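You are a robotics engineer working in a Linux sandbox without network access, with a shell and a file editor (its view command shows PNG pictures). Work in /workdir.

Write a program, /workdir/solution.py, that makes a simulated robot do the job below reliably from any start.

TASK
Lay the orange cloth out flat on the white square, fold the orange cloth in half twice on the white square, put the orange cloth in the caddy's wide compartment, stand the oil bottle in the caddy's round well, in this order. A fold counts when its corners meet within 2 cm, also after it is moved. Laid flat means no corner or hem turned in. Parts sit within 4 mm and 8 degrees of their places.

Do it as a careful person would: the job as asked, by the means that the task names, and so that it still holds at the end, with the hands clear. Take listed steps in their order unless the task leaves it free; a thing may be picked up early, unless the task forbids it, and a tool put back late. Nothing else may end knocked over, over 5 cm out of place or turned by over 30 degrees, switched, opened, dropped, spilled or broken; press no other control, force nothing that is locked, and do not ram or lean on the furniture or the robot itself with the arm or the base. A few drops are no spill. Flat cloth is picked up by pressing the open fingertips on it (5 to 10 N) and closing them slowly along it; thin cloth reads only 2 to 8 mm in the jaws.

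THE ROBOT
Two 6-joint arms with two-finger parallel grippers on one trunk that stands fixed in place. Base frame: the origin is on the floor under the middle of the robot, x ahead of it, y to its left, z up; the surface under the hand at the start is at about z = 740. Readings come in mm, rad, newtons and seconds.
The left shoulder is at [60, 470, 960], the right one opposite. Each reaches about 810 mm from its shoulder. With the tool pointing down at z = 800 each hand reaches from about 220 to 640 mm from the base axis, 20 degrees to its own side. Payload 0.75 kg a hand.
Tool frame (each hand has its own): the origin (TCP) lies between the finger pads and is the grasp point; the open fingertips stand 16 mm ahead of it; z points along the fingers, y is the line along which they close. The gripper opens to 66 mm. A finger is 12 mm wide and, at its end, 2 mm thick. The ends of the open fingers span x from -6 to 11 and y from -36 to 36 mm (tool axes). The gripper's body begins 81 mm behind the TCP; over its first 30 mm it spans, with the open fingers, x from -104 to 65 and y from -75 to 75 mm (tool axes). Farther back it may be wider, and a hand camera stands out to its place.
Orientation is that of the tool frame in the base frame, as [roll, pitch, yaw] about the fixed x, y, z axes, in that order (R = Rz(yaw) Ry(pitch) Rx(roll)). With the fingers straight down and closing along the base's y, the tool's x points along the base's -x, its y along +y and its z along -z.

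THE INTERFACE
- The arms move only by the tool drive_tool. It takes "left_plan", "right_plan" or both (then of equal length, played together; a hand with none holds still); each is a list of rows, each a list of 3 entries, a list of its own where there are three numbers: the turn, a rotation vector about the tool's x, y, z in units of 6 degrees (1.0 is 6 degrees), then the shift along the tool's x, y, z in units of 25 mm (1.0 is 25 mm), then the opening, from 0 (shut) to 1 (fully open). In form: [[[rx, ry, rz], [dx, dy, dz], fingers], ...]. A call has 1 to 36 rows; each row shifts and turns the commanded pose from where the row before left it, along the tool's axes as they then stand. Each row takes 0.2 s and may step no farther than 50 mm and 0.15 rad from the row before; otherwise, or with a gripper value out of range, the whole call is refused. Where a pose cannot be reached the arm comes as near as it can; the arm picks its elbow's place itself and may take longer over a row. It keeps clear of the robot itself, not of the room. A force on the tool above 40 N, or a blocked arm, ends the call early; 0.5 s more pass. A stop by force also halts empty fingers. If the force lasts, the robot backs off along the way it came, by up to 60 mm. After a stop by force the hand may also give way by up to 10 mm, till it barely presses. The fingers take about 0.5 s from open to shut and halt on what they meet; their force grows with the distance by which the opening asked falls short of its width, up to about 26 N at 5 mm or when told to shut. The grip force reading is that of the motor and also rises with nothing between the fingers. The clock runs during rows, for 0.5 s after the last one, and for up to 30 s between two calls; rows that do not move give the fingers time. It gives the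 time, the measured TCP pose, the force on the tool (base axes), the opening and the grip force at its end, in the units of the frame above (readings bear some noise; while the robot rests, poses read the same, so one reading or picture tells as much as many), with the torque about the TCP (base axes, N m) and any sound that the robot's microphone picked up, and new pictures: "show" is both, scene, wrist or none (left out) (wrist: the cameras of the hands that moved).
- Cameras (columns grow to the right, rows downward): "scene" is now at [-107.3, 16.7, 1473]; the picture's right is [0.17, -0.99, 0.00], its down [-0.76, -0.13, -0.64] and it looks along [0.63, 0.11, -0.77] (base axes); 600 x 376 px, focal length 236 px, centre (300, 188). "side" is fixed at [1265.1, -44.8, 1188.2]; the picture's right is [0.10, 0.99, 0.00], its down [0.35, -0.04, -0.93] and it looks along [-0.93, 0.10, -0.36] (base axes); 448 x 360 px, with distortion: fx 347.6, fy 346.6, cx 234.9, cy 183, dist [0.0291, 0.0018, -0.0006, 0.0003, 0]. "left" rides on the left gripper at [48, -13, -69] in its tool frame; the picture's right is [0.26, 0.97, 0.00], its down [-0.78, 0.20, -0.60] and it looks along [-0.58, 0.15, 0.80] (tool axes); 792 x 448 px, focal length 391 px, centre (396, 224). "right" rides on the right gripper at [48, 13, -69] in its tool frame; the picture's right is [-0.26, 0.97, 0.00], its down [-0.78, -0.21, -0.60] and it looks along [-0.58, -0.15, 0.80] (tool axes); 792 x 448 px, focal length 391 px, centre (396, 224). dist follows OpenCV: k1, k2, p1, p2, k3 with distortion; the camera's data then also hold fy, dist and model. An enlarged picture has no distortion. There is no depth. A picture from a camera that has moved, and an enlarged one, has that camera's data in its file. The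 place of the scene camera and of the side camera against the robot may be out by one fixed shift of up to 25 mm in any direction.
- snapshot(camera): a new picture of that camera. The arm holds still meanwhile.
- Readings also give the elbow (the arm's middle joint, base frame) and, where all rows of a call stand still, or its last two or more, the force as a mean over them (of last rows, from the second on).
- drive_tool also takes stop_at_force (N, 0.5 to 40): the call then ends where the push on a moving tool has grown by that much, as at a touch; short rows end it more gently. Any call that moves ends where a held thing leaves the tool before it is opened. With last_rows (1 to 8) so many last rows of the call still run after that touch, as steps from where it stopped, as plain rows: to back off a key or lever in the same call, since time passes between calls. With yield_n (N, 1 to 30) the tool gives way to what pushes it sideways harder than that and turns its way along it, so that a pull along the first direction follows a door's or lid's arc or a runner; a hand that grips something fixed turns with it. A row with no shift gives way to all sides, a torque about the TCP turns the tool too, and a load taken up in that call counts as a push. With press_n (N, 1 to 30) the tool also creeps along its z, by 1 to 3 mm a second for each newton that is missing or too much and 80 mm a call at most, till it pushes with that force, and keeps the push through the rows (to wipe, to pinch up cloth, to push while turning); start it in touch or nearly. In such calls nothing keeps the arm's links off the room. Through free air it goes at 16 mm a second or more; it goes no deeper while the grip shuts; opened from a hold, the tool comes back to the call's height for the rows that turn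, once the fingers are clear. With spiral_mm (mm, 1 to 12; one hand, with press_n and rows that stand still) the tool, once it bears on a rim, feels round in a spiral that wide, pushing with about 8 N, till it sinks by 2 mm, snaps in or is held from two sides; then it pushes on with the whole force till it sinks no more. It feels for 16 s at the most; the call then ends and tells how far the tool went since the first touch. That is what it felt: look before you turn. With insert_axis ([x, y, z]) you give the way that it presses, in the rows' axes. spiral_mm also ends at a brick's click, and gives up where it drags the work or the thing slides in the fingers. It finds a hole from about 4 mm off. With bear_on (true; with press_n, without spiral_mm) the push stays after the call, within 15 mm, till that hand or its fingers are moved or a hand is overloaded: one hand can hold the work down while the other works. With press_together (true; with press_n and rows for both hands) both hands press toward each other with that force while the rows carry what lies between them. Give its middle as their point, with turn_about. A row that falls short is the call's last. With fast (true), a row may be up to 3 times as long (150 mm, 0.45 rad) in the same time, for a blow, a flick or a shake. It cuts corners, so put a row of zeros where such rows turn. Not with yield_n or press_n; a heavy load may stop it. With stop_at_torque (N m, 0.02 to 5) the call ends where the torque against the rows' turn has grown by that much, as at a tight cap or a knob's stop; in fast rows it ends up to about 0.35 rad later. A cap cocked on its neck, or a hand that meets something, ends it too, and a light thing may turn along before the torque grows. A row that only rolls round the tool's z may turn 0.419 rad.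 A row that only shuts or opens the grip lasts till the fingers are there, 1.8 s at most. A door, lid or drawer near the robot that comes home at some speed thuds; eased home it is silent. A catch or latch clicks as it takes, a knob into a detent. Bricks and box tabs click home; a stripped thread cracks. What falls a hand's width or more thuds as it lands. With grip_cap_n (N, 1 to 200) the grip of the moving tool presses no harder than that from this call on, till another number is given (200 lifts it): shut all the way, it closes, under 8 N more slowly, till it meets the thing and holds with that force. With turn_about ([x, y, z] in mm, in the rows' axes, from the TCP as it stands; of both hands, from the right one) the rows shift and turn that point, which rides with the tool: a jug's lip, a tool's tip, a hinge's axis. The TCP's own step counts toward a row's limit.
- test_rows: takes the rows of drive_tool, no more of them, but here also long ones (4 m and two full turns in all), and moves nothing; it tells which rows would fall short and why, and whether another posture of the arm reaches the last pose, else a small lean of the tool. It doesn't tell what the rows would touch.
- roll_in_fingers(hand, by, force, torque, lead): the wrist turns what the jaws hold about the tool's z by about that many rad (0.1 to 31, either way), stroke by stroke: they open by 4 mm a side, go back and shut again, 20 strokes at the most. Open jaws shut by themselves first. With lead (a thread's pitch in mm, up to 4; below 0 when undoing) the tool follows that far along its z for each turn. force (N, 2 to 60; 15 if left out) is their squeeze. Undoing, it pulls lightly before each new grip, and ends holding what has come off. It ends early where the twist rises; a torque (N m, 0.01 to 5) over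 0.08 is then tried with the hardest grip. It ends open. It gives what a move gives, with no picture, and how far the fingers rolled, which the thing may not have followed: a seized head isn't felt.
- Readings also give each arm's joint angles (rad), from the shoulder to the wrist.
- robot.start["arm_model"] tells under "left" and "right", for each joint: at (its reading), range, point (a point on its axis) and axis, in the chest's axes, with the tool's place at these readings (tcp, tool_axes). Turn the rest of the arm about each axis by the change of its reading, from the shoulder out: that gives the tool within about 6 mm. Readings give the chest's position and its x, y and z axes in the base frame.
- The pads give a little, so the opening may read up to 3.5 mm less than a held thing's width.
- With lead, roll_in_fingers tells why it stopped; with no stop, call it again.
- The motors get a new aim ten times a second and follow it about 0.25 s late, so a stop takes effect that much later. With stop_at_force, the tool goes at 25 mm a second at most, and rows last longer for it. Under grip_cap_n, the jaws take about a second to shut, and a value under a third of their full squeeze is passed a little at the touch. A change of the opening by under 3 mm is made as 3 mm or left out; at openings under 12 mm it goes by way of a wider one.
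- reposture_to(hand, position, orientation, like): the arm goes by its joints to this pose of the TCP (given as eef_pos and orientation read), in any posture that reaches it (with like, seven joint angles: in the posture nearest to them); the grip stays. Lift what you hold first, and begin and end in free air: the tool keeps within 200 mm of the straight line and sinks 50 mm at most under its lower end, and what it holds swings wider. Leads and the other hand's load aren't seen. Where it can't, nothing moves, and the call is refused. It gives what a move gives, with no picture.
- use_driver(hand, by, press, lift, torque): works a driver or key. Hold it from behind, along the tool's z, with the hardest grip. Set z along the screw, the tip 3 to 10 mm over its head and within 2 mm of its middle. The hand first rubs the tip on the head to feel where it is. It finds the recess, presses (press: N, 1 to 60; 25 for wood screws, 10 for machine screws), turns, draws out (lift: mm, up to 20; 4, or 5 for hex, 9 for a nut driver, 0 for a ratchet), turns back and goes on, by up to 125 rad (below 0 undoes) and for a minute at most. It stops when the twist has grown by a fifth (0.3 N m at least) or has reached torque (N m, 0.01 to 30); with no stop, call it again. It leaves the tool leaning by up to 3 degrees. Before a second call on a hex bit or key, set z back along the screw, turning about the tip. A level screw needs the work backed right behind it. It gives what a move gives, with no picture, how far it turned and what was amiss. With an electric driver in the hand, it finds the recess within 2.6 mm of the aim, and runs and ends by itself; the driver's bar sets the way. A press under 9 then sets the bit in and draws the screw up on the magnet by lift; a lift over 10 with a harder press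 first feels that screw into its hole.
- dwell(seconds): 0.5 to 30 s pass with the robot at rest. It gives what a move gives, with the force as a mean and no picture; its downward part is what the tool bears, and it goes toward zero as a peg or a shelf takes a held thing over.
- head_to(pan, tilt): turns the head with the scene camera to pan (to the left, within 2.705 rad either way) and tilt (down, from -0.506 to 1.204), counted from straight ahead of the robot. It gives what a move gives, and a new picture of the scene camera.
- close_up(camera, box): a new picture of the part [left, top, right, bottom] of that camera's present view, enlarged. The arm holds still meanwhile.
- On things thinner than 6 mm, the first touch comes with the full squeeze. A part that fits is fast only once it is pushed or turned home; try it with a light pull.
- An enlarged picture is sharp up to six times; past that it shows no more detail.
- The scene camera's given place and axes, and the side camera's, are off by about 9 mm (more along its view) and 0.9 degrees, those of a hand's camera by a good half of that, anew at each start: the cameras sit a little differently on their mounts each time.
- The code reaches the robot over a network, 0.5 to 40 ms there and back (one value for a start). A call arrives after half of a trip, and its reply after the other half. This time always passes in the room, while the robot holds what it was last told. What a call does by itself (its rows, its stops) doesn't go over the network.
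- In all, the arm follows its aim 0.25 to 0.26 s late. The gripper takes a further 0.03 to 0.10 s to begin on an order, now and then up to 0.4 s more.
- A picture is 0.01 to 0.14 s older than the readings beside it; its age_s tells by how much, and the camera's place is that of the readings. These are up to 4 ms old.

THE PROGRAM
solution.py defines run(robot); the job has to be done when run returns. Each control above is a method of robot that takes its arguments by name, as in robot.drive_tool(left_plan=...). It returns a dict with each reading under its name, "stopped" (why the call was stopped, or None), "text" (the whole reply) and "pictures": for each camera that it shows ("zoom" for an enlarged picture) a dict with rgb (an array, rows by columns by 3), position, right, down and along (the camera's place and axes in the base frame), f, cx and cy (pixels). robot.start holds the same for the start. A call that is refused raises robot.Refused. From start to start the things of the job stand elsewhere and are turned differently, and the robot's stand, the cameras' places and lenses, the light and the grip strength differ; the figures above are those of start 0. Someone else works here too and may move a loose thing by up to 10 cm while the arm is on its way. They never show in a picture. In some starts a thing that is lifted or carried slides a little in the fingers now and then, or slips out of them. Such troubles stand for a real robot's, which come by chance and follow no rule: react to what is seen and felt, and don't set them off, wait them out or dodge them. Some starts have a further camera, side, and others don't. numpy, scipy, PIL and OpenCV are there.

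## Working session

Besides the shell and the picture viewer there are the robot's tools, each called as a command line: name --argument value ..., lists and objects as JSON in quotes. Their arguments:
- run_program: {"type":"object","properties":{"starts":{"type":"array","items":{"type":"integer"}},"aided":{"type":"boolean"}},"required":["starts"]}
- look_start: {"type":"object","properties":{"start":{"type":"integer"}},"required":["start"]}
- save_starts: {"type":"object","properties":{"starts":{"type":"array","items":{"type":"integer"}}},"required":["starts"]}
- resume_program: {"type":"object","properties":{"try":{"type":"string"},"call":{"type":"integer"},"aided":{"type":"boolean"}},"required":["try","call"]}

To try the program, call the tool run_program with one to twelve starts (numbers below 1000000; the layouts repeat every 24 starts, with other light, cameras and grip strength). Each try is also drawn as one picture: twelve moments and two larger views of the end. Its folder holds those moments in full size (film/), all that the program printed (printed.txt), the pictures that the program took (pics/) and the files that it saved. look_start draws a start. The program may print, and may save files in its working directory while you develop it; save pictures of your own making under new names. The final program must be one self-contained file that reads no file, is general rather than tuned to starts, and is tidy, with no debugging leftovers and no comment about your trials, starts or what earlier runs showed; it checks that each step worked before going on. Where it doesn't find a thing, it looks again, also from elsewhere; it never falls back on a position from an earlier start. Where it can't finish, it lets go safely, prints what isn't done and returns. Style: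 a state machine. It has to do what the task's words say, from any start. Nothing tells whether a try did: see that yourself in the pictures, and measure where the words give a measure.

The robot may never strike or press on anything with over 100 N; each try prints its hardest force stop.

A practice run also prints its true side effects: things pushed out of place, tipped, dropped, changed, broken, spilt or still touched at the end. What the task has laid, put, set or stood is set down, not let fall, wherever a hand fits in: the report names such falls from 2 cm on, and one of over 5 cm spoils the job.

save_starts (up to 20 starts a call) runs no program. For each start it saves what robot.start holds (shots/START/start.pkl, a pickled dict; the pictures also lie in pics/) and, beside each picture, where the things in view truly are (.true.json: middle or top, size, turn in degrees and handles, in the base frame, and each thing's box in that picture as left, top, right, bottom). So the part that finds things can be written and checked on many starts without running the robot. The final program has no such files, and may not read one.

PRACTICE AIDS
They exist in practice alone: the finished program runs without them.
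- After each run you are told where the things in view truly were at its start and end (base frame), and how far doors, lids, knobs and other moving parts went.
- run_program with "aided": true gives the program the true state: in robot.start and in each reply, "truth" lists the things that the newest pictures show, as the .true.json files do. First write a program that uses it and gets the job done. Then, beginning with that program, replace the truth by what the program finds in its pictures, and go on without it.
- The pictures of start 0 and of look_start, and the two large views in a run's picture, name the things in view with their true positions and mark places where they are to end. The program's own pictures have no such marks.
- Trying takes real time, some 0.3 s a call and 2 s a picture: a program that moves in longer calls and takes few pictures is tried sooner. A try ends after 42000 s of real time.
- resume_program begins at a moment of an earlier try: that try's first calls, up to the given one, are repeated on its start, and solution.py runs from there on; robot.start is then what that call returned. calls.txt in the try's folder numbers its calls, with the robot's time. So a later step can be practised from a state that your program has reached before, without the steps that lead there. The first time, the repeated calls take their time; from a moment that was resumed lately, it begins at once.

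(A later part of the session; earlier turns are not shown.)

```bash
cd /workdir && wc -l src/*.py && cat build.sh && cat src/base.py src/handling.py
```

```text
   328 src/base.py
   178 src/cloth.py
    19 src/e1.py
    36 src/e2.py
    80 src/e3.py
    93 src/e4.py
    25 src/exp_common.py
    14 src/grip.py
   296 src/handling.py
   111 src/job_bottle.py
   221 src/job_flat.py
    85 src/job_fold.py
   106 src/job_look.py
    51 src/r10.py
    33 src/r11.py
    22 src/r12.py
    19 src/r13.py
    33 src/r14.py
    11 src/r15.py
     7 src/r16.py
     2 src/r17.py
    21 src/r18.py
     2 src/r19.py
     2 src/r20.py
     7 src/r21.py
     6 src/r22.py
    14 src/r23.py
    13 src/r24.py
    20 src/r25.py
    41 src/r26.py
    14 src/r27.py
    21 src/r28.py
     5 src/r29.py
    63 src/r3.py
    15 src/r30.py
     8 src/r31.py
     6 src/r32.py
     6 src/r33.py
    10 src/r34.py
    26 src/r35.py
    25 src/r36.py
    10 src/r37.py
    85 src/r4.py
    47 src/r5.py
    31 src/r6.py
    72 src/r7.py
    24 src/r8.py
    18 src/r9.py
    79 src/things.py
   231 src/vision.py
   141 src/x1.py
    11 src/x2.py
    49 src/x3.py
  2893 total
#!/bin/sh
cd /workdir; cat src/base.py src/vision.py src/cloth.py src/things.py src/handling.py src/grip.py src/job_look.py src/job_flat.py src/job_fold.py src/job_bottle.py src/exp_common.py src/e4.py "$@" > solution.py; python3 -m py_compile solution.py
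"""Lay a cloth flat, fold it twice, put it in a caddy and stand a bottle in the caddy's well.

Lengths are in mm and angles in rad, in the base frame. A pose is (tip, axes): the point between
the fingertips and the tool's axes as columns.
"""
import collections
import copy
import re

import cv2
import numpy as np
from scipy import ndimage, optimize
from scipy.spatial.transform import Rotation

HANDS = ("left", "right")
SIDE = {"left": 1.0, "right": -1.0}
OTHER = {"left": "right", "right": "left"}
SHOULDER = {hand: np.array([60.0, 470.0 * SIDE[hand], 960.0]) for hand in HANDS}
UPPER_ARM, FOREARM, WRIST_TO_TIP, TCP_TO_TIP = 305.9, 300.0, 216.0, 16.0
WRIST_REACH, TIP_REACH = 586.0, 772.0
LOWEST_ELBOW = (302.0, 47.0)
FRICTION = np.array([1.5, 3.3, 5.9, 3.2, 2.8, 3.1]) / 1000
LOADED_FRICTION = np.array([0.0, 9.7, 0.0, 0.0, 0.0, 0.0]) / 1000
SAG = np.array([0.0, 20.2, 12.9, 0.0, 0.0, 0.0]) / 1000
COMPLIANCE = np.array([0.0, 2.2, 3.0, 0.0, 12.0, 0.0]) / 1e6  # rad per N mm
REVERSAL = np.array([1.0, 3.0, 3.0, 3.0, 3.0, 3.0]) / 1000
FULL_OPEN = 66.0
FINGER_CORNERS = np.array([[8.3, -33.8, 0.0], [8.3, 33.8, 0.0]])
STAND_FRONT, STAND_TOP = 208.0, 833.0
UP = np.array([0.0, 0.0, 1.0])

TABLE = 740.0
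TABLE_FRONT, TABLE_RIGHT = 300.0, 550.0  # from the middle of the white square
SQUARE = 380.0
CLOTH = 300.0
CADDY_TOP, CADDY_FLOOR = TABLE + 40.0, TABLE + 6.0
COMPARTMENT = np.array([196.0, 190.0])
WELL, WELL_TO_COMPARTMENT = 41.5, 126.5
BOTTLE, BOTTLE_HEIGHT, CAP, CAP_HEIGHT = 40.0, 114.0, 23.5, 16.0


# ---------------------------------------------------------------- geometry

def norm(v):
    return float(np.linalg.norm(v))


def unit(v):
    return np.asarray(v, float) / (norm(v) + 1e-12)


def heading(angle):
    return np.array([np.cos(angle), np.sin(angle)])


def bearing(v):
    return float(np.arctan2(v[1], v[0]))


def wrapped(angle, period=2 * np.pi):
    return (angle + period / 2) % period - period / 2


def cross2(a, b):
    return a[..., 0] * b[..., 1] - a[..., 1] * b[..., 0]


def turned(points, angle):
    c, s = np.cos(angle), np.sin(angle)
    return np.asarray(points, float) @ np.array([[c, s], [-s, c]])


def raised(points, z):
    points = np.asarray(points, float)[..., :2]
    return np.concatenate([points, np.full_like(points[..., :1], z)], -1)


def rectangle(middle, size, yaw=0.0):
    return middle[:2] + turned(np.array([[-0.5, -0.5], [0.5, -0.5], [0.5, 0.5], [-0.5, 0.5]]) * size, yaw)


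def spin(vector):
    return cv2.Rodrigues(np.asarray(vector, float))[0]


def attitude(yaw=0.0, tilt=0.0):
    """Tool axes with the fingers down, leaning by tilt toward the heading yaw; the jaws close level."""
    return spin(UP * yaw) @ spin([0.0, -tilt, 0.0]) @ np.diag([-1.0, 1.0, -1.0])


# ---------------------------------------------------------------- the arms

def radial(hand, point):
    return bearing(np.asarray(point)[:2] - SHOULDER[hand][:2])


def extension(hand, tip, axes):
    """How far the arm is stretched; low poses count for more, since the elbow stays above the shoulder."""
    wrist = tip - WRIST_TO_TIP * axes[:, 2] - SHOULDER[hand]
    from_elbow = np.hypot(max(norm(wrist[:2]) - LOWEST_ELBOW[0], 0.0), min(wrist[2] - LOWEST_ELBOW[1], 0.0))
    return max(norm(wrist), WRIST_REACH + from_elbow - (FOREARM - 8.0))


def joint_lines(hand, tip, axes):
    """A point on each joint's axis, and the axis, with the elbow up."""
    shoulder, wrist = SHOULDER[hand], tip - WRIST_TO_TIP * axes[:, 2]
    along, length = unit(wrist - shoulder), norm(wrist - shoulder)
    across = unit(np.cross(UP, along))
    foot = (UPPER_ARM ** 2 - FOREARM ** 2 + length ** 2) / (2 * length)
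    elbow = shoulder + foot * along + np.sqrt(max(UPPER_ARM ** 2 - foot ** 2, 0.0)) * np.cross(along, across)
    forearm = unit(wrist - elbow)
    return ([shoulder, shoulder, elbow, wrist, wrist, wrist],
            [UP, across, across, forearm, unit(np.cross(forearm, axes[:, 2])), axes[:, 2]])


def wrist_bend(hand, tip, axes):
    """How far the tool is bent down from the forearm's line; at zero the wrist locks."""
    _, lines = joint_lines(hand, tip, axes)
    return float(np.arctan2(np.cross(lines[3], axes[:, 2]) @ lines[1], lines[3] @ axes[:, 2]))


def wrist_roll(hand, tip, axes):
    """The angle of the last joint, which can't pass half a turn."""
    bend = joint_lines(hand, tip, axes)[1][4]
    return float(np.arctan2(np.cross(axes[:, 1], bend) @ axes[:, 2], bend @ axes[:, 1]))


def swing_and_twist(hand, before, after):
    """The swing of the tool's z and the twist about it from one pose to another, the way round that the wrist can go."""
    normal = np.cross(before[1][:, 2], after[1][:, 2])
    swing = unit(normal) * np.arctan2(norm(normal), before[1][:, 2] @ after[1][:, 2])
    swung = spin(swing) @ before[1]
    twist = bearing(swung.T @ after[1][:, 0])
    roll = wrist_roll(hand, *before)
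    roll += wrapped(wrist_roll(hand, after[0], swung) - roll) - twist
    return swing, twist + 2 * np.pi * np.round(roll / (2 * np.pi))


def displaced(lines, offsets, tip, axes):
    """The pose after each joint has turned by its offset."""
    for point, axis, angle in list(zip(*lines, offsets))[::-1]:
        turn = spin(axis * angle)
        tip, axes = point + turn @ (tip - point), turn @ axes
    return tip, axes


def within_reach(hand, tip, axes):
    """The axes, leant away from the shoulder or toward it just as far as the arm needs."""
    across = raised(heading(radial(hand, tip) + np.pi / 2), 0.0)
    for _ in range(180):
        if extension(hand, tip, axes) <= WRIST_REACH:
            break
        axes = spin(-0.01 * across) @ axes
    for _ in range(90):
        back = spin(0.01 * across) @ axes
        if wrist_bend(hand, tip, axes) >= 0.3 or extension(hand, tip, back) > WRIST_REACH:
            break
        axes = back
    return axes


def lean_from(partner, place, yaw):
    """The tilt that keeps a hand's body clear of the other hand."""
    if partner is None:
        return 0.0
    toward = partner[:2] - place[:2]
    return float(heading(yaw) @ unit(toward) * np.interp(norm(toward), [220.0, 310.0], [0.45, 0.0]))


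def level_attitude(hand, tip, yaw, partner=None):
    """The most upright (yaw, tilt) with level jaws, as near to yaw as the arm reaches; or None."""
    outward = radial(hand, tip)
    wanted = wrapped(yaw - outward, np.pi)
    for share in np.linspace(1.0, 0.0, 11):
        swing = wanted * share
        for tilt in np.arange(max(0.0, lean_from(partner, tip, outward + swing)), 0.81, 0.02):
            if extension(hand, tip, attitude(outward + swing, tilt)) <= WRIST_REACH - 3:
                if abs(np.sin(swing)) * np.sin(tilt) < 0.3:
                    return outward + swing, tilt
                break
    return None


def joint_turns(lines, before, after):
    """How far each joint turns on a short way between two poses."""
    effect = np.array([np.append(np.cross(axis, after[0] - point), 200 * axis) for point, axis in zip(*lines)]).T
    change = np.append(after[0] - before[0], 200 * Rotation.from_matrix(after[1] @ before[1].T).as_rotvec())
    return np.linalg.solve(effect.T @ effect + 25 * np.eye(6), effect.T @ change)


def levers(lines, place):
    """For each joint, the lever of a downward force at this place."""
    return np.array([axis @ np.cross(place - point, -UP) for point, axis in zip(*lines)])


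def joint_lag(lines, tip, axes, trend, push):
    """How far each joint rests from its command: by weight, by friction against its trend (-1 to 1) and by a push down."""
    load = levers(lines, tip - 120 * axes[:, 2]) / 500
    return SAG * load - trend * (FRICTION + LOADED_FRICTION * load) - push * COMPLIANCE * levers(lines, tip)


class Arms:
    """Drives both hands to true poses, allowing for the joints' offsets, sag and friction."""

    def __init__(self, robot):
        self.robot = robot
        self.last = robot.start
        self.offsets = {hand: np.zeros(6) for hand in HANDS}
        self.trend = {hand: np.zeros(6) for hand in HANDS}
        self.opening = {hand: self.width(hand) if self.width(hand) > 12 else 0.0 for hand in HANDS}
        self.sent, self.aims = {}, {}
        for hand in HANDS:
            self.take_over(hand)

    def take_over(self, hand):
        """Rows are relative to the robot's own command; this makes that command known, as after a stop."""
        tip, axes = self.pose(hand)
        self.trend[hand] = np.zeros(6)
        for retreat in (0.0, 20.0):
            self.aims[hand] = tip + retreat * unit(SHOULDER[hand] - tip), axes
            self.sent[hand] = sent_tip, sent_axes = self.command(hand, self.aims[hand], self.trend[hand], 0.0)
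            try:
                self.last = self.robot.reposture_to(
                    hand=hand, position=(sent_tip - TCP_TO_TIP * sent_axes[:, 2]).tolist(),
                    orientation=Rotation.from_matrix(sent_axes).as_euler("xyz").tolist(), like=self.last[hand + "_joint angles"])
                return
            except self.robot.Refused:
                continue
        self.sent[hand], self.aims[hand] = self.reading(hand), self.pose(hand)

    def command(self, hand, pose, trend, push):
        """What the robot has to be told for the tool to come to rest in this true pose."""
        lines = joint_lines(hand, *pose)
        return displaced(lines, -self.offsets[hand] - joint_lag(lines, *pose, trend, push), *pose)

    def reading(self, hand):
        axes = Rotation.from_euler("xyz", self.last[hand + "_orientation"]).as_matrix()
        return np.array(self.last[hand + "_eef_pos"]) + TCP_TO_TIP * axes[:, 2], axes

    def pose(self, hand):
        reading = self.reading(hand)
        return displaced(joint_lines(hand, *reading), self.offsets[hand], *reading)

    def aim(self, hand):
        return self.aims[hand]

    def miss(self, hand):
        return self.pose(hand)[0] - self.aims[hand][0]

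    def width(self, hand):
        return self.last[hand + "_grip_width"]

    def rows(self, hand, track):
        """The rows for a track, the command and trend that they end with, and whether they fell behind."""
        rows, behind = [], False
        (tip, axes), before, trend = self.sent[hand], self.aims[hand], self.trend[hand]
        for *wanted, opening, push in track:
            lines = joint_lines(hand, *wanted)
            trend = np.clip(trend + joint_turns(lines, before, wanted) / REVERSAL, -1, 1)
            if push:
                trend[1:3] = np.sign(levers(lines, wanted[0])[1:3])
            new_tip, new_axes = self.command(hand, wanted, trend, push)
            shift = axes.T @ (new_tip - TCP_TO_TIP * new_axes[:, 2] - tip + TCP_TO_TIP * axes[:, 2])
            turn = Rotation.from_matrix(axes.T @ new_axes).as_rotvec()
            behind = norm(shift) > 50.0 or norm(turn) > 0.152
            shift = shift * min(1.0, 49.5 / (norm(shift) + 1e-9)) * (norm(shift) > 0.02)
            turn = turn * min(1.0, 0.148 / (norm(turn) + 1e-9)) * (norm(turn) > 1e-4)
            rows.append([(np.degrees(turn) / 6).tolist(), (shift / 25).tolist(),
                         float(np.clip(opening / FULL_OPEN, 0, 1))])
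            new_axes = axes @ spin(turn)
            tip, axes = tip + axes @ shift + TCP_TO_TIP * (new_axes[:, 2] - axes[:, 2]), new_axes
            before = wanted
        return rows, (tip, axes), trend, behind

    def play(self, tracks, through_slips=True, **options):
        """Plays a (tip, axes, opening, downward push) for each row and hand. False if something cut it short.

        Thin cloth that settles in the jaws reads like a slip, so the caller checks whether it is really gone.
        """
        count = len(next(iter(tracks.values())))
        first, spare = 0, 3
        while first < count:
            plans = {hand: self.rows(hand, track[first:first + 36]) for hand, track in tracks.items()}
            if spare and count - first < 36 and any(plan[3] for plan in plans.values()):
                tracks = {hand: track + track[-1:] for hand, track in tracks.items()}
                count, spare = count + 1, spare - 1
                continue
            self.last = self.robot.drive_tool(**{hand + "_plan": plans[hand][0] for hand in plans}, **options)
            stopped = self.last["stopped"] or ""
            cut = bool(stopped) or "out of reach" in self.last["text"]
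            for hand, (rows, end, trend, _) in plans.items():
                self.sent[hand], self.trend[hand], self.opening[hand] = end, trend, rows[-1][2] * FULL_OPEN
                self.aims[hand] = tracks[hand][first + len(rows) - 1][:2]
            for hand in HANDS if cut else ():
                self.take_over(hand)
            slip = re.search(r"row (\d+).*left the tool", stopped)
            if cut and not (slip and through_slips):
                return False
            first += int(slip.group(1)) if slip else 36
        return True

    def move(self, paths, speed=220.0, push=0.0, **options):
        """Moves hands together through equally many waypoints (tip, axes, opening); None keeps a value."""
        now = {hand: (*self.aim(hand), self.opening[hand]) for hand in paths}
        tracks = {hand: [] for hand in paths}
        for points in zip(*paths.values()):
            goals, turns, count = {}, {}, 1.0
            for hand, point in zip(paths, points):
                tip, axes, opening = (old if new is None else new
                                      for old, new in zip(now[hand], (*point, None, None)))
                tip = tip - unit(tip - SHOULDER[hand]) * max(0.0, norm(tip - SHOULDER[hand]) - TIP_REACH)
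                goals[hand] = (tip, within_reach(hand, tip, axes), opening)
                turns[hand] = swing_and_twist(hand, now[hand][:2], goals[hand][:2])
< truncated lines 371-414 >
...f.askew = abs(float(cross2(self.line, unit(inward))))

    @classmethod
    def at_tip(cls, hand, tip, partner=None, opening=30.0):
        """A small bite of a tip, along its middle line; a larger one would crease it for good."""
        return cls(hand, tip.place - 2.0 * tip.inward, tip.inward, opening, partner=partner)

    @classmethod
    def along_hem(cls, hand, place, along, inside, inset, opening, centred=False):
        """A pleat across a hem, with both fingers on the cloth even where the jaws can't be set parallel to it."""
        across = turned(unit(along), np.pi / 2)
        across *= np.sign(across @ inside)
        pinch = cls(hand, place - opening / 2 * unit(along) + inset * across, along, opening, centred)
        if pinch.stance:
            pinch.middle = pinch.middle + across * max(0.0, pinch.askew * opening / 2 - 2.0)
        return pinch

    def touch(self):
        """The tool's tip when the fingers touch down."""
        pad = np.clip(2.5 + 20 * self.tilt, -4.0, 9.0)
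        return raised(self.middle - pad * self.axes[:2, 0], touch_height(self.axes))

    def face_about(self):
        """The same pinch with the hand turned by half a turn."""
        self.yaw, self.tilt, self.sign = wrapped(self.yaw + np.pi), -self.tilt, -self.sign
        self.axes = attitude(self.yaw, self.tilt)

    def rolled(self, angle):
        """The axes with the outer finger raised by this angle."""
        return spin(angle * raised(turned(self.line, np.pi / 2), 0.0)) @ self.axes

    def widen(self, more):
        self.opening += more
        if not self.centred:
            self.middle = self.middle + self.line * (more / 2 + 3.0)


def leant(axes, toward, angle):
    """The axes with the fingers swung toward a level direction."""
    return spin(angle * np.cross(-UP, raised(unit(toward[:2]), 0.0))) @ axes


def touch_height(axes):
    return TABLE + 0.5 + 9.0 * norm(axes[:2, 2])


class Handler:
    """The hands' moves with the cloth."""

    def __init__(self, arms):
        self.arms = arms
        self.held = {}
        self.early = True; self.skim = 4.0

    def holds(self, *hands):
        return all(hand in self.held and 0.7 < self.arms.width(hand) < 14 for hand in hands)

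    def hover(self, spots):
        """Steers the tips till they stand right above their spots. Gives the aims that this took."""
        aims = dict(spots)
        for _ in range(3):
            self.arms.move({hand: [(aim + 7 * UP,)] for hand, aim in aims.items()}, speed=60)
            off = {hand: raised(self.arms.pose(hand)[0] - spot, 0.0) for hand, spot in spots.items()}
            if max(map(norm, off.values())) < 0.9:
                break
            aims = {hand: aims[hand] - 0.8 * np.clip(off[hand], -6, 6) for hand in spots}
        return aims

    def press_on(self, spots):
        """From just above, sets each tip on its spot and presses. Gives the poses that keep up the push."""
        arms = self.arms
        arms.play({hand: [(spot + height * UP, arms.aim(hand)[1], arms.opening[hand], push)
                          for height, push in ((4.0, 0.0), (0.5, 0.0), (0.0, PRESS))] for hand, spot in spots.items()})
        return {hand: (raised(spot, arms.pose(hand)[0][2] - 0.5), arms.aim(hand)[1]) for hand, spot in spots.items()}

    def shut_on(self, pinches):
        spots = {p.hand: p.touch() for p in pinches}
        poses, tracks = self.press_on(self.hover(spots) if pinches[0].centred else spots), {}
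        for p in pinches:
            tip, axes = poses[p.hand]
            slide = 0.0 if p.centred else p.sign / 2
            tracks[p.hand] = [(tip + slide * (p.opening - width) * axes[:, 1] + CREEP * (0.5 - row % 2), axes, width, PRESS)
                              for row, width in enumerate((*np.linspace(p.opening, 13.0, 6)[1:], 0.0, 0.0), 1)]
            self.held[p.hand] = p
        self.arms.play(tracks)

    def pinch(self, pinches, from_side=0.0):
        """Presses the open fingertips on the cloth and shuts them. True if every hand then holds some."""
        arms = self.arms
        if not arms.move({p.hand: [(p.touch() + [0, SIDE[p.hand] * from_side, 80], p.axes, p.opening),
                                   (p.touch() + 40 * UP,), (p.touch() + 12 * UP,)] for p in pinches}):
            return False
        self.shut_on(pinches)
        missed = [p for p in pinches if arms.width(p.hand) < p.thickness]
        if missed:
            for p in missed:
                p.widen(10.0)
            arms.move({p.hand: [(arms.aim(p.hand)[0] + UP, None, 20.0), (arms.aim(p.hand)[0] + 2 * UP, None, p.opening),
                                (arms.aim(p.hand)[0] + 20 * UP,), (p.touch() + 16 * UP,)] for p in missed})
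            self.shut_on(missed)
        return self.holds(*(p.hand for p in pinches))

    def let_go(self, hands, sweep=(0.0, 0.0), floor=TABLE):
        """Opens the jaws close above the floor and lifts them; a sweep lays over the flap that stood in them."""
        arms, paths = self.arms, {}
        high = [hand for hand in hands if self.holds(hand) and arms.aim(hand)[0][2] > floor + 25]
        for nearer in (0.0, 0.2, 0.2) if high else ():
            places = {hand: arms.aim(hand)[0] + nearer * (SHOULDER[hand] - arms.aim(hand)[0]) for hand in high}
            if arms.move({hand: [(raised(place, floor + 18),)] for hand, place in places.items()}, speed=120):
                break
        for hand in hands:
            tip = arms.aim(hand)[0]
            away = tip + raised(sweep, 0.0)
            paths[hand] = [(tip + CREEP, None, 16.0), (tip, None, 16.0 if any(sweep) else 36.0),
                           (tip + CREEP,), (away,), (away + 45 * UP,)]
            self.held.pop(hand, None)
        arms.move(paths, speed=110)

    def drag(self, strokes):
        """Presses the fingertips on the cloth and slides it: (from, to) for each hand. False if out of reach."""
        stances = {hand: level_attitude(hand, raised(max(ends, key=lambda p: norm(p - SHOULDER[hand][:2])), TABLE),
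                                        radial(hand, ends[1]), strokes[OTHER[hand]][1]) for hand, ends in strokes.items()}
        if not all(stances.values()):
            return False
        arms = self.arms
        axes = {hand: attitude(*stance) for hand, stance in stances.items()}
        spots = {hand: raised(strokes[hand][0], touch_height(axes[hand])) for hand in strokes}
        if not arms.move({hand: [(spot + 70 * UP, axes[hand], 16.0), (spot + 12 * UP,)] for hand, spot in spots.items()}):
            return False
        poses = self.press_on(spots)
        arms.move({hand: [(poses[hand][0] + raised(end - start, 0.0),)] for hand, (start, end) in strokes.items()}, 70, PRESS)
        arms.move({hand: [(arms.aim(hand)[0] + 45 * UP,)] for hand in strokes}, speed=110)
        return True

    def stroke(self, pinches, steps):
        """The inner finger pins the cloth while the outer one goes through (opening, height above the cloth) steps."""
        arms = self.arms

        def pose(p, pin, width, lift):
            return pin + raised(-p.line * width / 2, lift / 2), p.rolled(lift / width), width

        pins = {p.hand: p.touch() + raised(p.line * p.opening / 2, 0.0) for p in pinches}
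        starts = {p.hand: pose(p, pins[p.hand], *steps[0]) for p in pinches}
        if not arms.move({hand: [(tip + 70 * UP, axes, width), (tip + 35 * UP,), (tip + 12 * UP,)]
                          for hand, (tip, axes, width) in starts.items()}):
            return
        pressed = self.press_on({hand: start[0] for hand, start in starts.items()})
        arms.play({p.hand: [(*pose(p, pins[p.hand] + pressed[p.hand][0] - starts[p.hand][0], *step), PRESS)
                            for step in steps[1:]] for p in pinches})
        arms.move({p.hand: [(arms.aim(p.hand)[0] + 50 * UP,)] for p in pinches}, speed=130)

    def smooth(self, pinches):
        """A pinch backward: the outer finger skims over the corner and unfolds what lies on top of it."""
        self.stroke(pinches, list(zip(np.linspace(13.0, FULL_OPEN, 9), np.linspace(2.6, 0.8, 9))))

    def uncurl(self, p, reach=135.0):
        """Takes a tip that points up, folds it over and bears down, which bends it the other way; then lays it back.

        The jaws shut just above the table, so they pass over a corner that lies flat.
        """
        arms, inward = self.arms, raised(p.line, 0.0)
        if not arms.move({p.hand: [(p.touch() + 70 * UP, p.axes, p.opening), (p.touch() + 35 * UP,), (p.touch() + 12 * UP,)]}):
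            return
        spot = self.press_on({p.hand: p.touch()})[p.hand][0]
        arms.play({p.hand: [(spot + height * UP, p.axes, width, 0.0) for height, width in (
            (3.0, p.opening), (self.skim, p.opening), (self.skim - 0.6, 28.0), (self.skim, 13.0), (self.skim - 0.6, 0.0), (self.skim, 0.0))]})
        if arms.width(p.hand) > 0.7:
            over = ((12, 30), (0.45 * reach, 60), (reach - 20, 40), (reach - 5, 14), (reach, 3.5), (reach - 10, 30), (0.45 * reach, 60))
            arms.move({p.hand: [(spot + gone * inward + height * UP, p.axes) for gone, height in over]
                       + [(spot + 6 * inward + 28 * UP, leant(p.axes, inward, 0.7))]}, speed=150)
        self.slip_off([p.hand])

    def slip_off(self, hands):
        """Opens the leaning jaws and draws them back off the cloth."""
        paths = {}
        for hand in hands:
            tip, axes = self.arms.aim(hand)
            paths[hand] = [(tip + CREEP, None, 16.0), (tip, None, 26.0), (tip - 25 * axes[:, 2], None, 30.0), (tip - 40 * axes[:, 2] + 25 * UP,)]
            self.held.pop(hand, None)
        self.arms.move(paths, speed=110)

    @staticmethod
    def trail(length, travel, slack=20.0, last=6.0):
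        """(distance, height) of a hand that lays hanging cloth down: level at first, so that its end trails."""
        laid = min(25 + slack, 0.3 * length)
        return [(0.0, length + slack), (travel - length + laid - 10, length - laid), (travel - 25, last + 12), (travel, last)]

    def lay_kite(self, start, end):
        """Hangs the cloth from the right hand and draws it out on the table. True if the hand still holds it."""
        arms = self.arms
        tip, upright = arms.aim("right")[0], attitude(bearing(end - start) + np.pi / 2)
        arms.move({"right": [(raised(tip[:2] + 25 * self.held["right"].line, TABLE + 90),)]})
        if self.holds("right"):
            arms.move({"right": [(raised((tip[:2] + start) / 2, TABLE + 380), upright), (raised(start, TABLE + 445), upright)]})
            self.put_down({"right": [(raised(start + gone * unit(end - start), TABLE + height), upright)
                                     for gone, height in self.trail(392.0, norm(end - start), 32.0, 14.0)]})
        return self.holds("right")

    def put_down(self, paths, speed=200.0):
        self.arms.move(paths, speed=speed)

    def lay(self, start, end, length, span, ease=16.0, splay=None):
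        """Both hands lift the cloth till it hangs by this length, stretch it across the way and lay it from start to end.

        Jaws that hold corners are turned to the splay, which keeps the hem between them from rolling over.
        True if both hands still hold the cloth.
        """
        arms = self.arms
        tips = {hand: arms.pose(hand)[0][:2] for hand in HANDS}
        middle, line = (tips["left"] + tips["right"]) / 2, tips["left"] - tips["right"]
        turn = wrapped(np.pi / 2 - bearing(line))
        yaws = {hand: radial(hand, tips[hand]) + wrapped(bearing(arms.aim(hand)[1][:2, 1]) - np.pi / 2 - radial(hand, tips[hand]))
                for hand in HANDS}
        twists = {hand: 0.0 if splay is None else -SIDE[hand] * splay - wrapped(yaws[hand] - bearing(line), np.pi) for hand in HANDS}

        def waypoint(hand, place, height, share, width, twisted=0.0):
            half = SIDE[hand] * width / 2 * heading(bearing(line) + share * turn)
            tip = raised(place + half, TABLE + height)
            yaw = yaws[hand] + share * turn + twisted * twists[hand]
            yaw = np.clip(yaw, radial(hand, tip) - 2.6, radial(hand, tip) + 2.6)
            return tip, attitude(yaw, lean_from(place - half, tip, yaw))

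        arms.move({hand: [(raised(tips[hand] - SIDE[hand] * ease / 2 * unit(line), TABLE + 45),)] for hand in HANDS})
        if not self.holds(*HANDS):
            return False
        lift, down = {}, {}
        for hand in HANDS:
            lift[hand] = [waypoint(hand, middle + share * (start - middle), np.interp(share, [0.0, 0.8], [90.0, length + 35]),
                                   share, norm(line) - ease, share / 2) for share in np.linspace(0, 1, 6)]
            lift[hand].append(waypoint(hand, start, length + 35, 1.0, span, 0.5))
            down[hand] = [waypoint(hand, start + gone * unit(end - start), height, 1.0, span, twisted)
                          for (gone, height), twisted in zip(self.trail(length, norm(end - start)), (0.5, 0.7, 1.0, 1.0))]
            tip, axes = down[hand][-1]
            yaw = bearing(axes[:2, 1]) - np.pi / 2
            if extension(hand, tip, axes) > WRIST_REACH:
                stance = level_attitude(hand, raised(tip, TABLE), yaw)
                if stance:
                    axes = attitude(*stance) @ spin(np.pi * UP * (abs(wrapped(stance[0] - yaw)) > np.pi / 2))
            down[hand][-2:] = [(tip + 9 * norm(axes[:2, 2]) * UP, axes) for tip, _ in down[hand][-2:]]
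            if splay and self.early:
                inward = heading(-SIDE[hand] * 0.6)
                down[hand][-2:] = [(tip + raised([back, 0], up), leant(axes, inward, lean)) for (tip, axes), back, up, lean in zip(down[hand][-2:], (35, 14), (55, 26), (0.55, 0.7))]
        arms.move(lift)
        self.put_down(down)
        return self.holds(*HANDS)

    def fan(self, target):
        """The left hand carries its end of a strip's spine over to the other end, and lets go there.

        It first peels the strip back along the diagonal, then circles the spine's middle, so the flap is never slack.
        """
        arms = self.arms
        start = arms.pose("left")[0][:2]
        along = unit(target - start)
        across = turned(along, np.pi / 2)
        pivot = (start + target) / 2 - 17 * across
        yaw = wrapped(bearing(arms.aim("left")[1][:2, 1]) - np.pi / 2)

        def mirrored(angle, height, share=1.0):
            normal = turned(along, angle)
            return (raised(start + 2 * share * normal * ((pivot - start) @ normal), TABLE + height),
                    attitude(yaw - share * (np.pi - 2 * angle)))

        peel = [mirrored(np.pi / 4, height, share) for share, height in ((0.15, 35.0), (0.5, 75.0), (1.0, 40.0))]
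        circle = [mirrored(np.pi / 4 * left, np.interp(left, [0.0, 0.15, 0.7, 1.0], [12.0, 35.0, 35.0, 40.0]))
                  for left in np.linspace(1, 0, 9)[1:]]
        arms.move({"left": peel + circle}, speed=110)
        self.let_go(["left"], sweep=-22 * across, floor=TABLE + 4)
```

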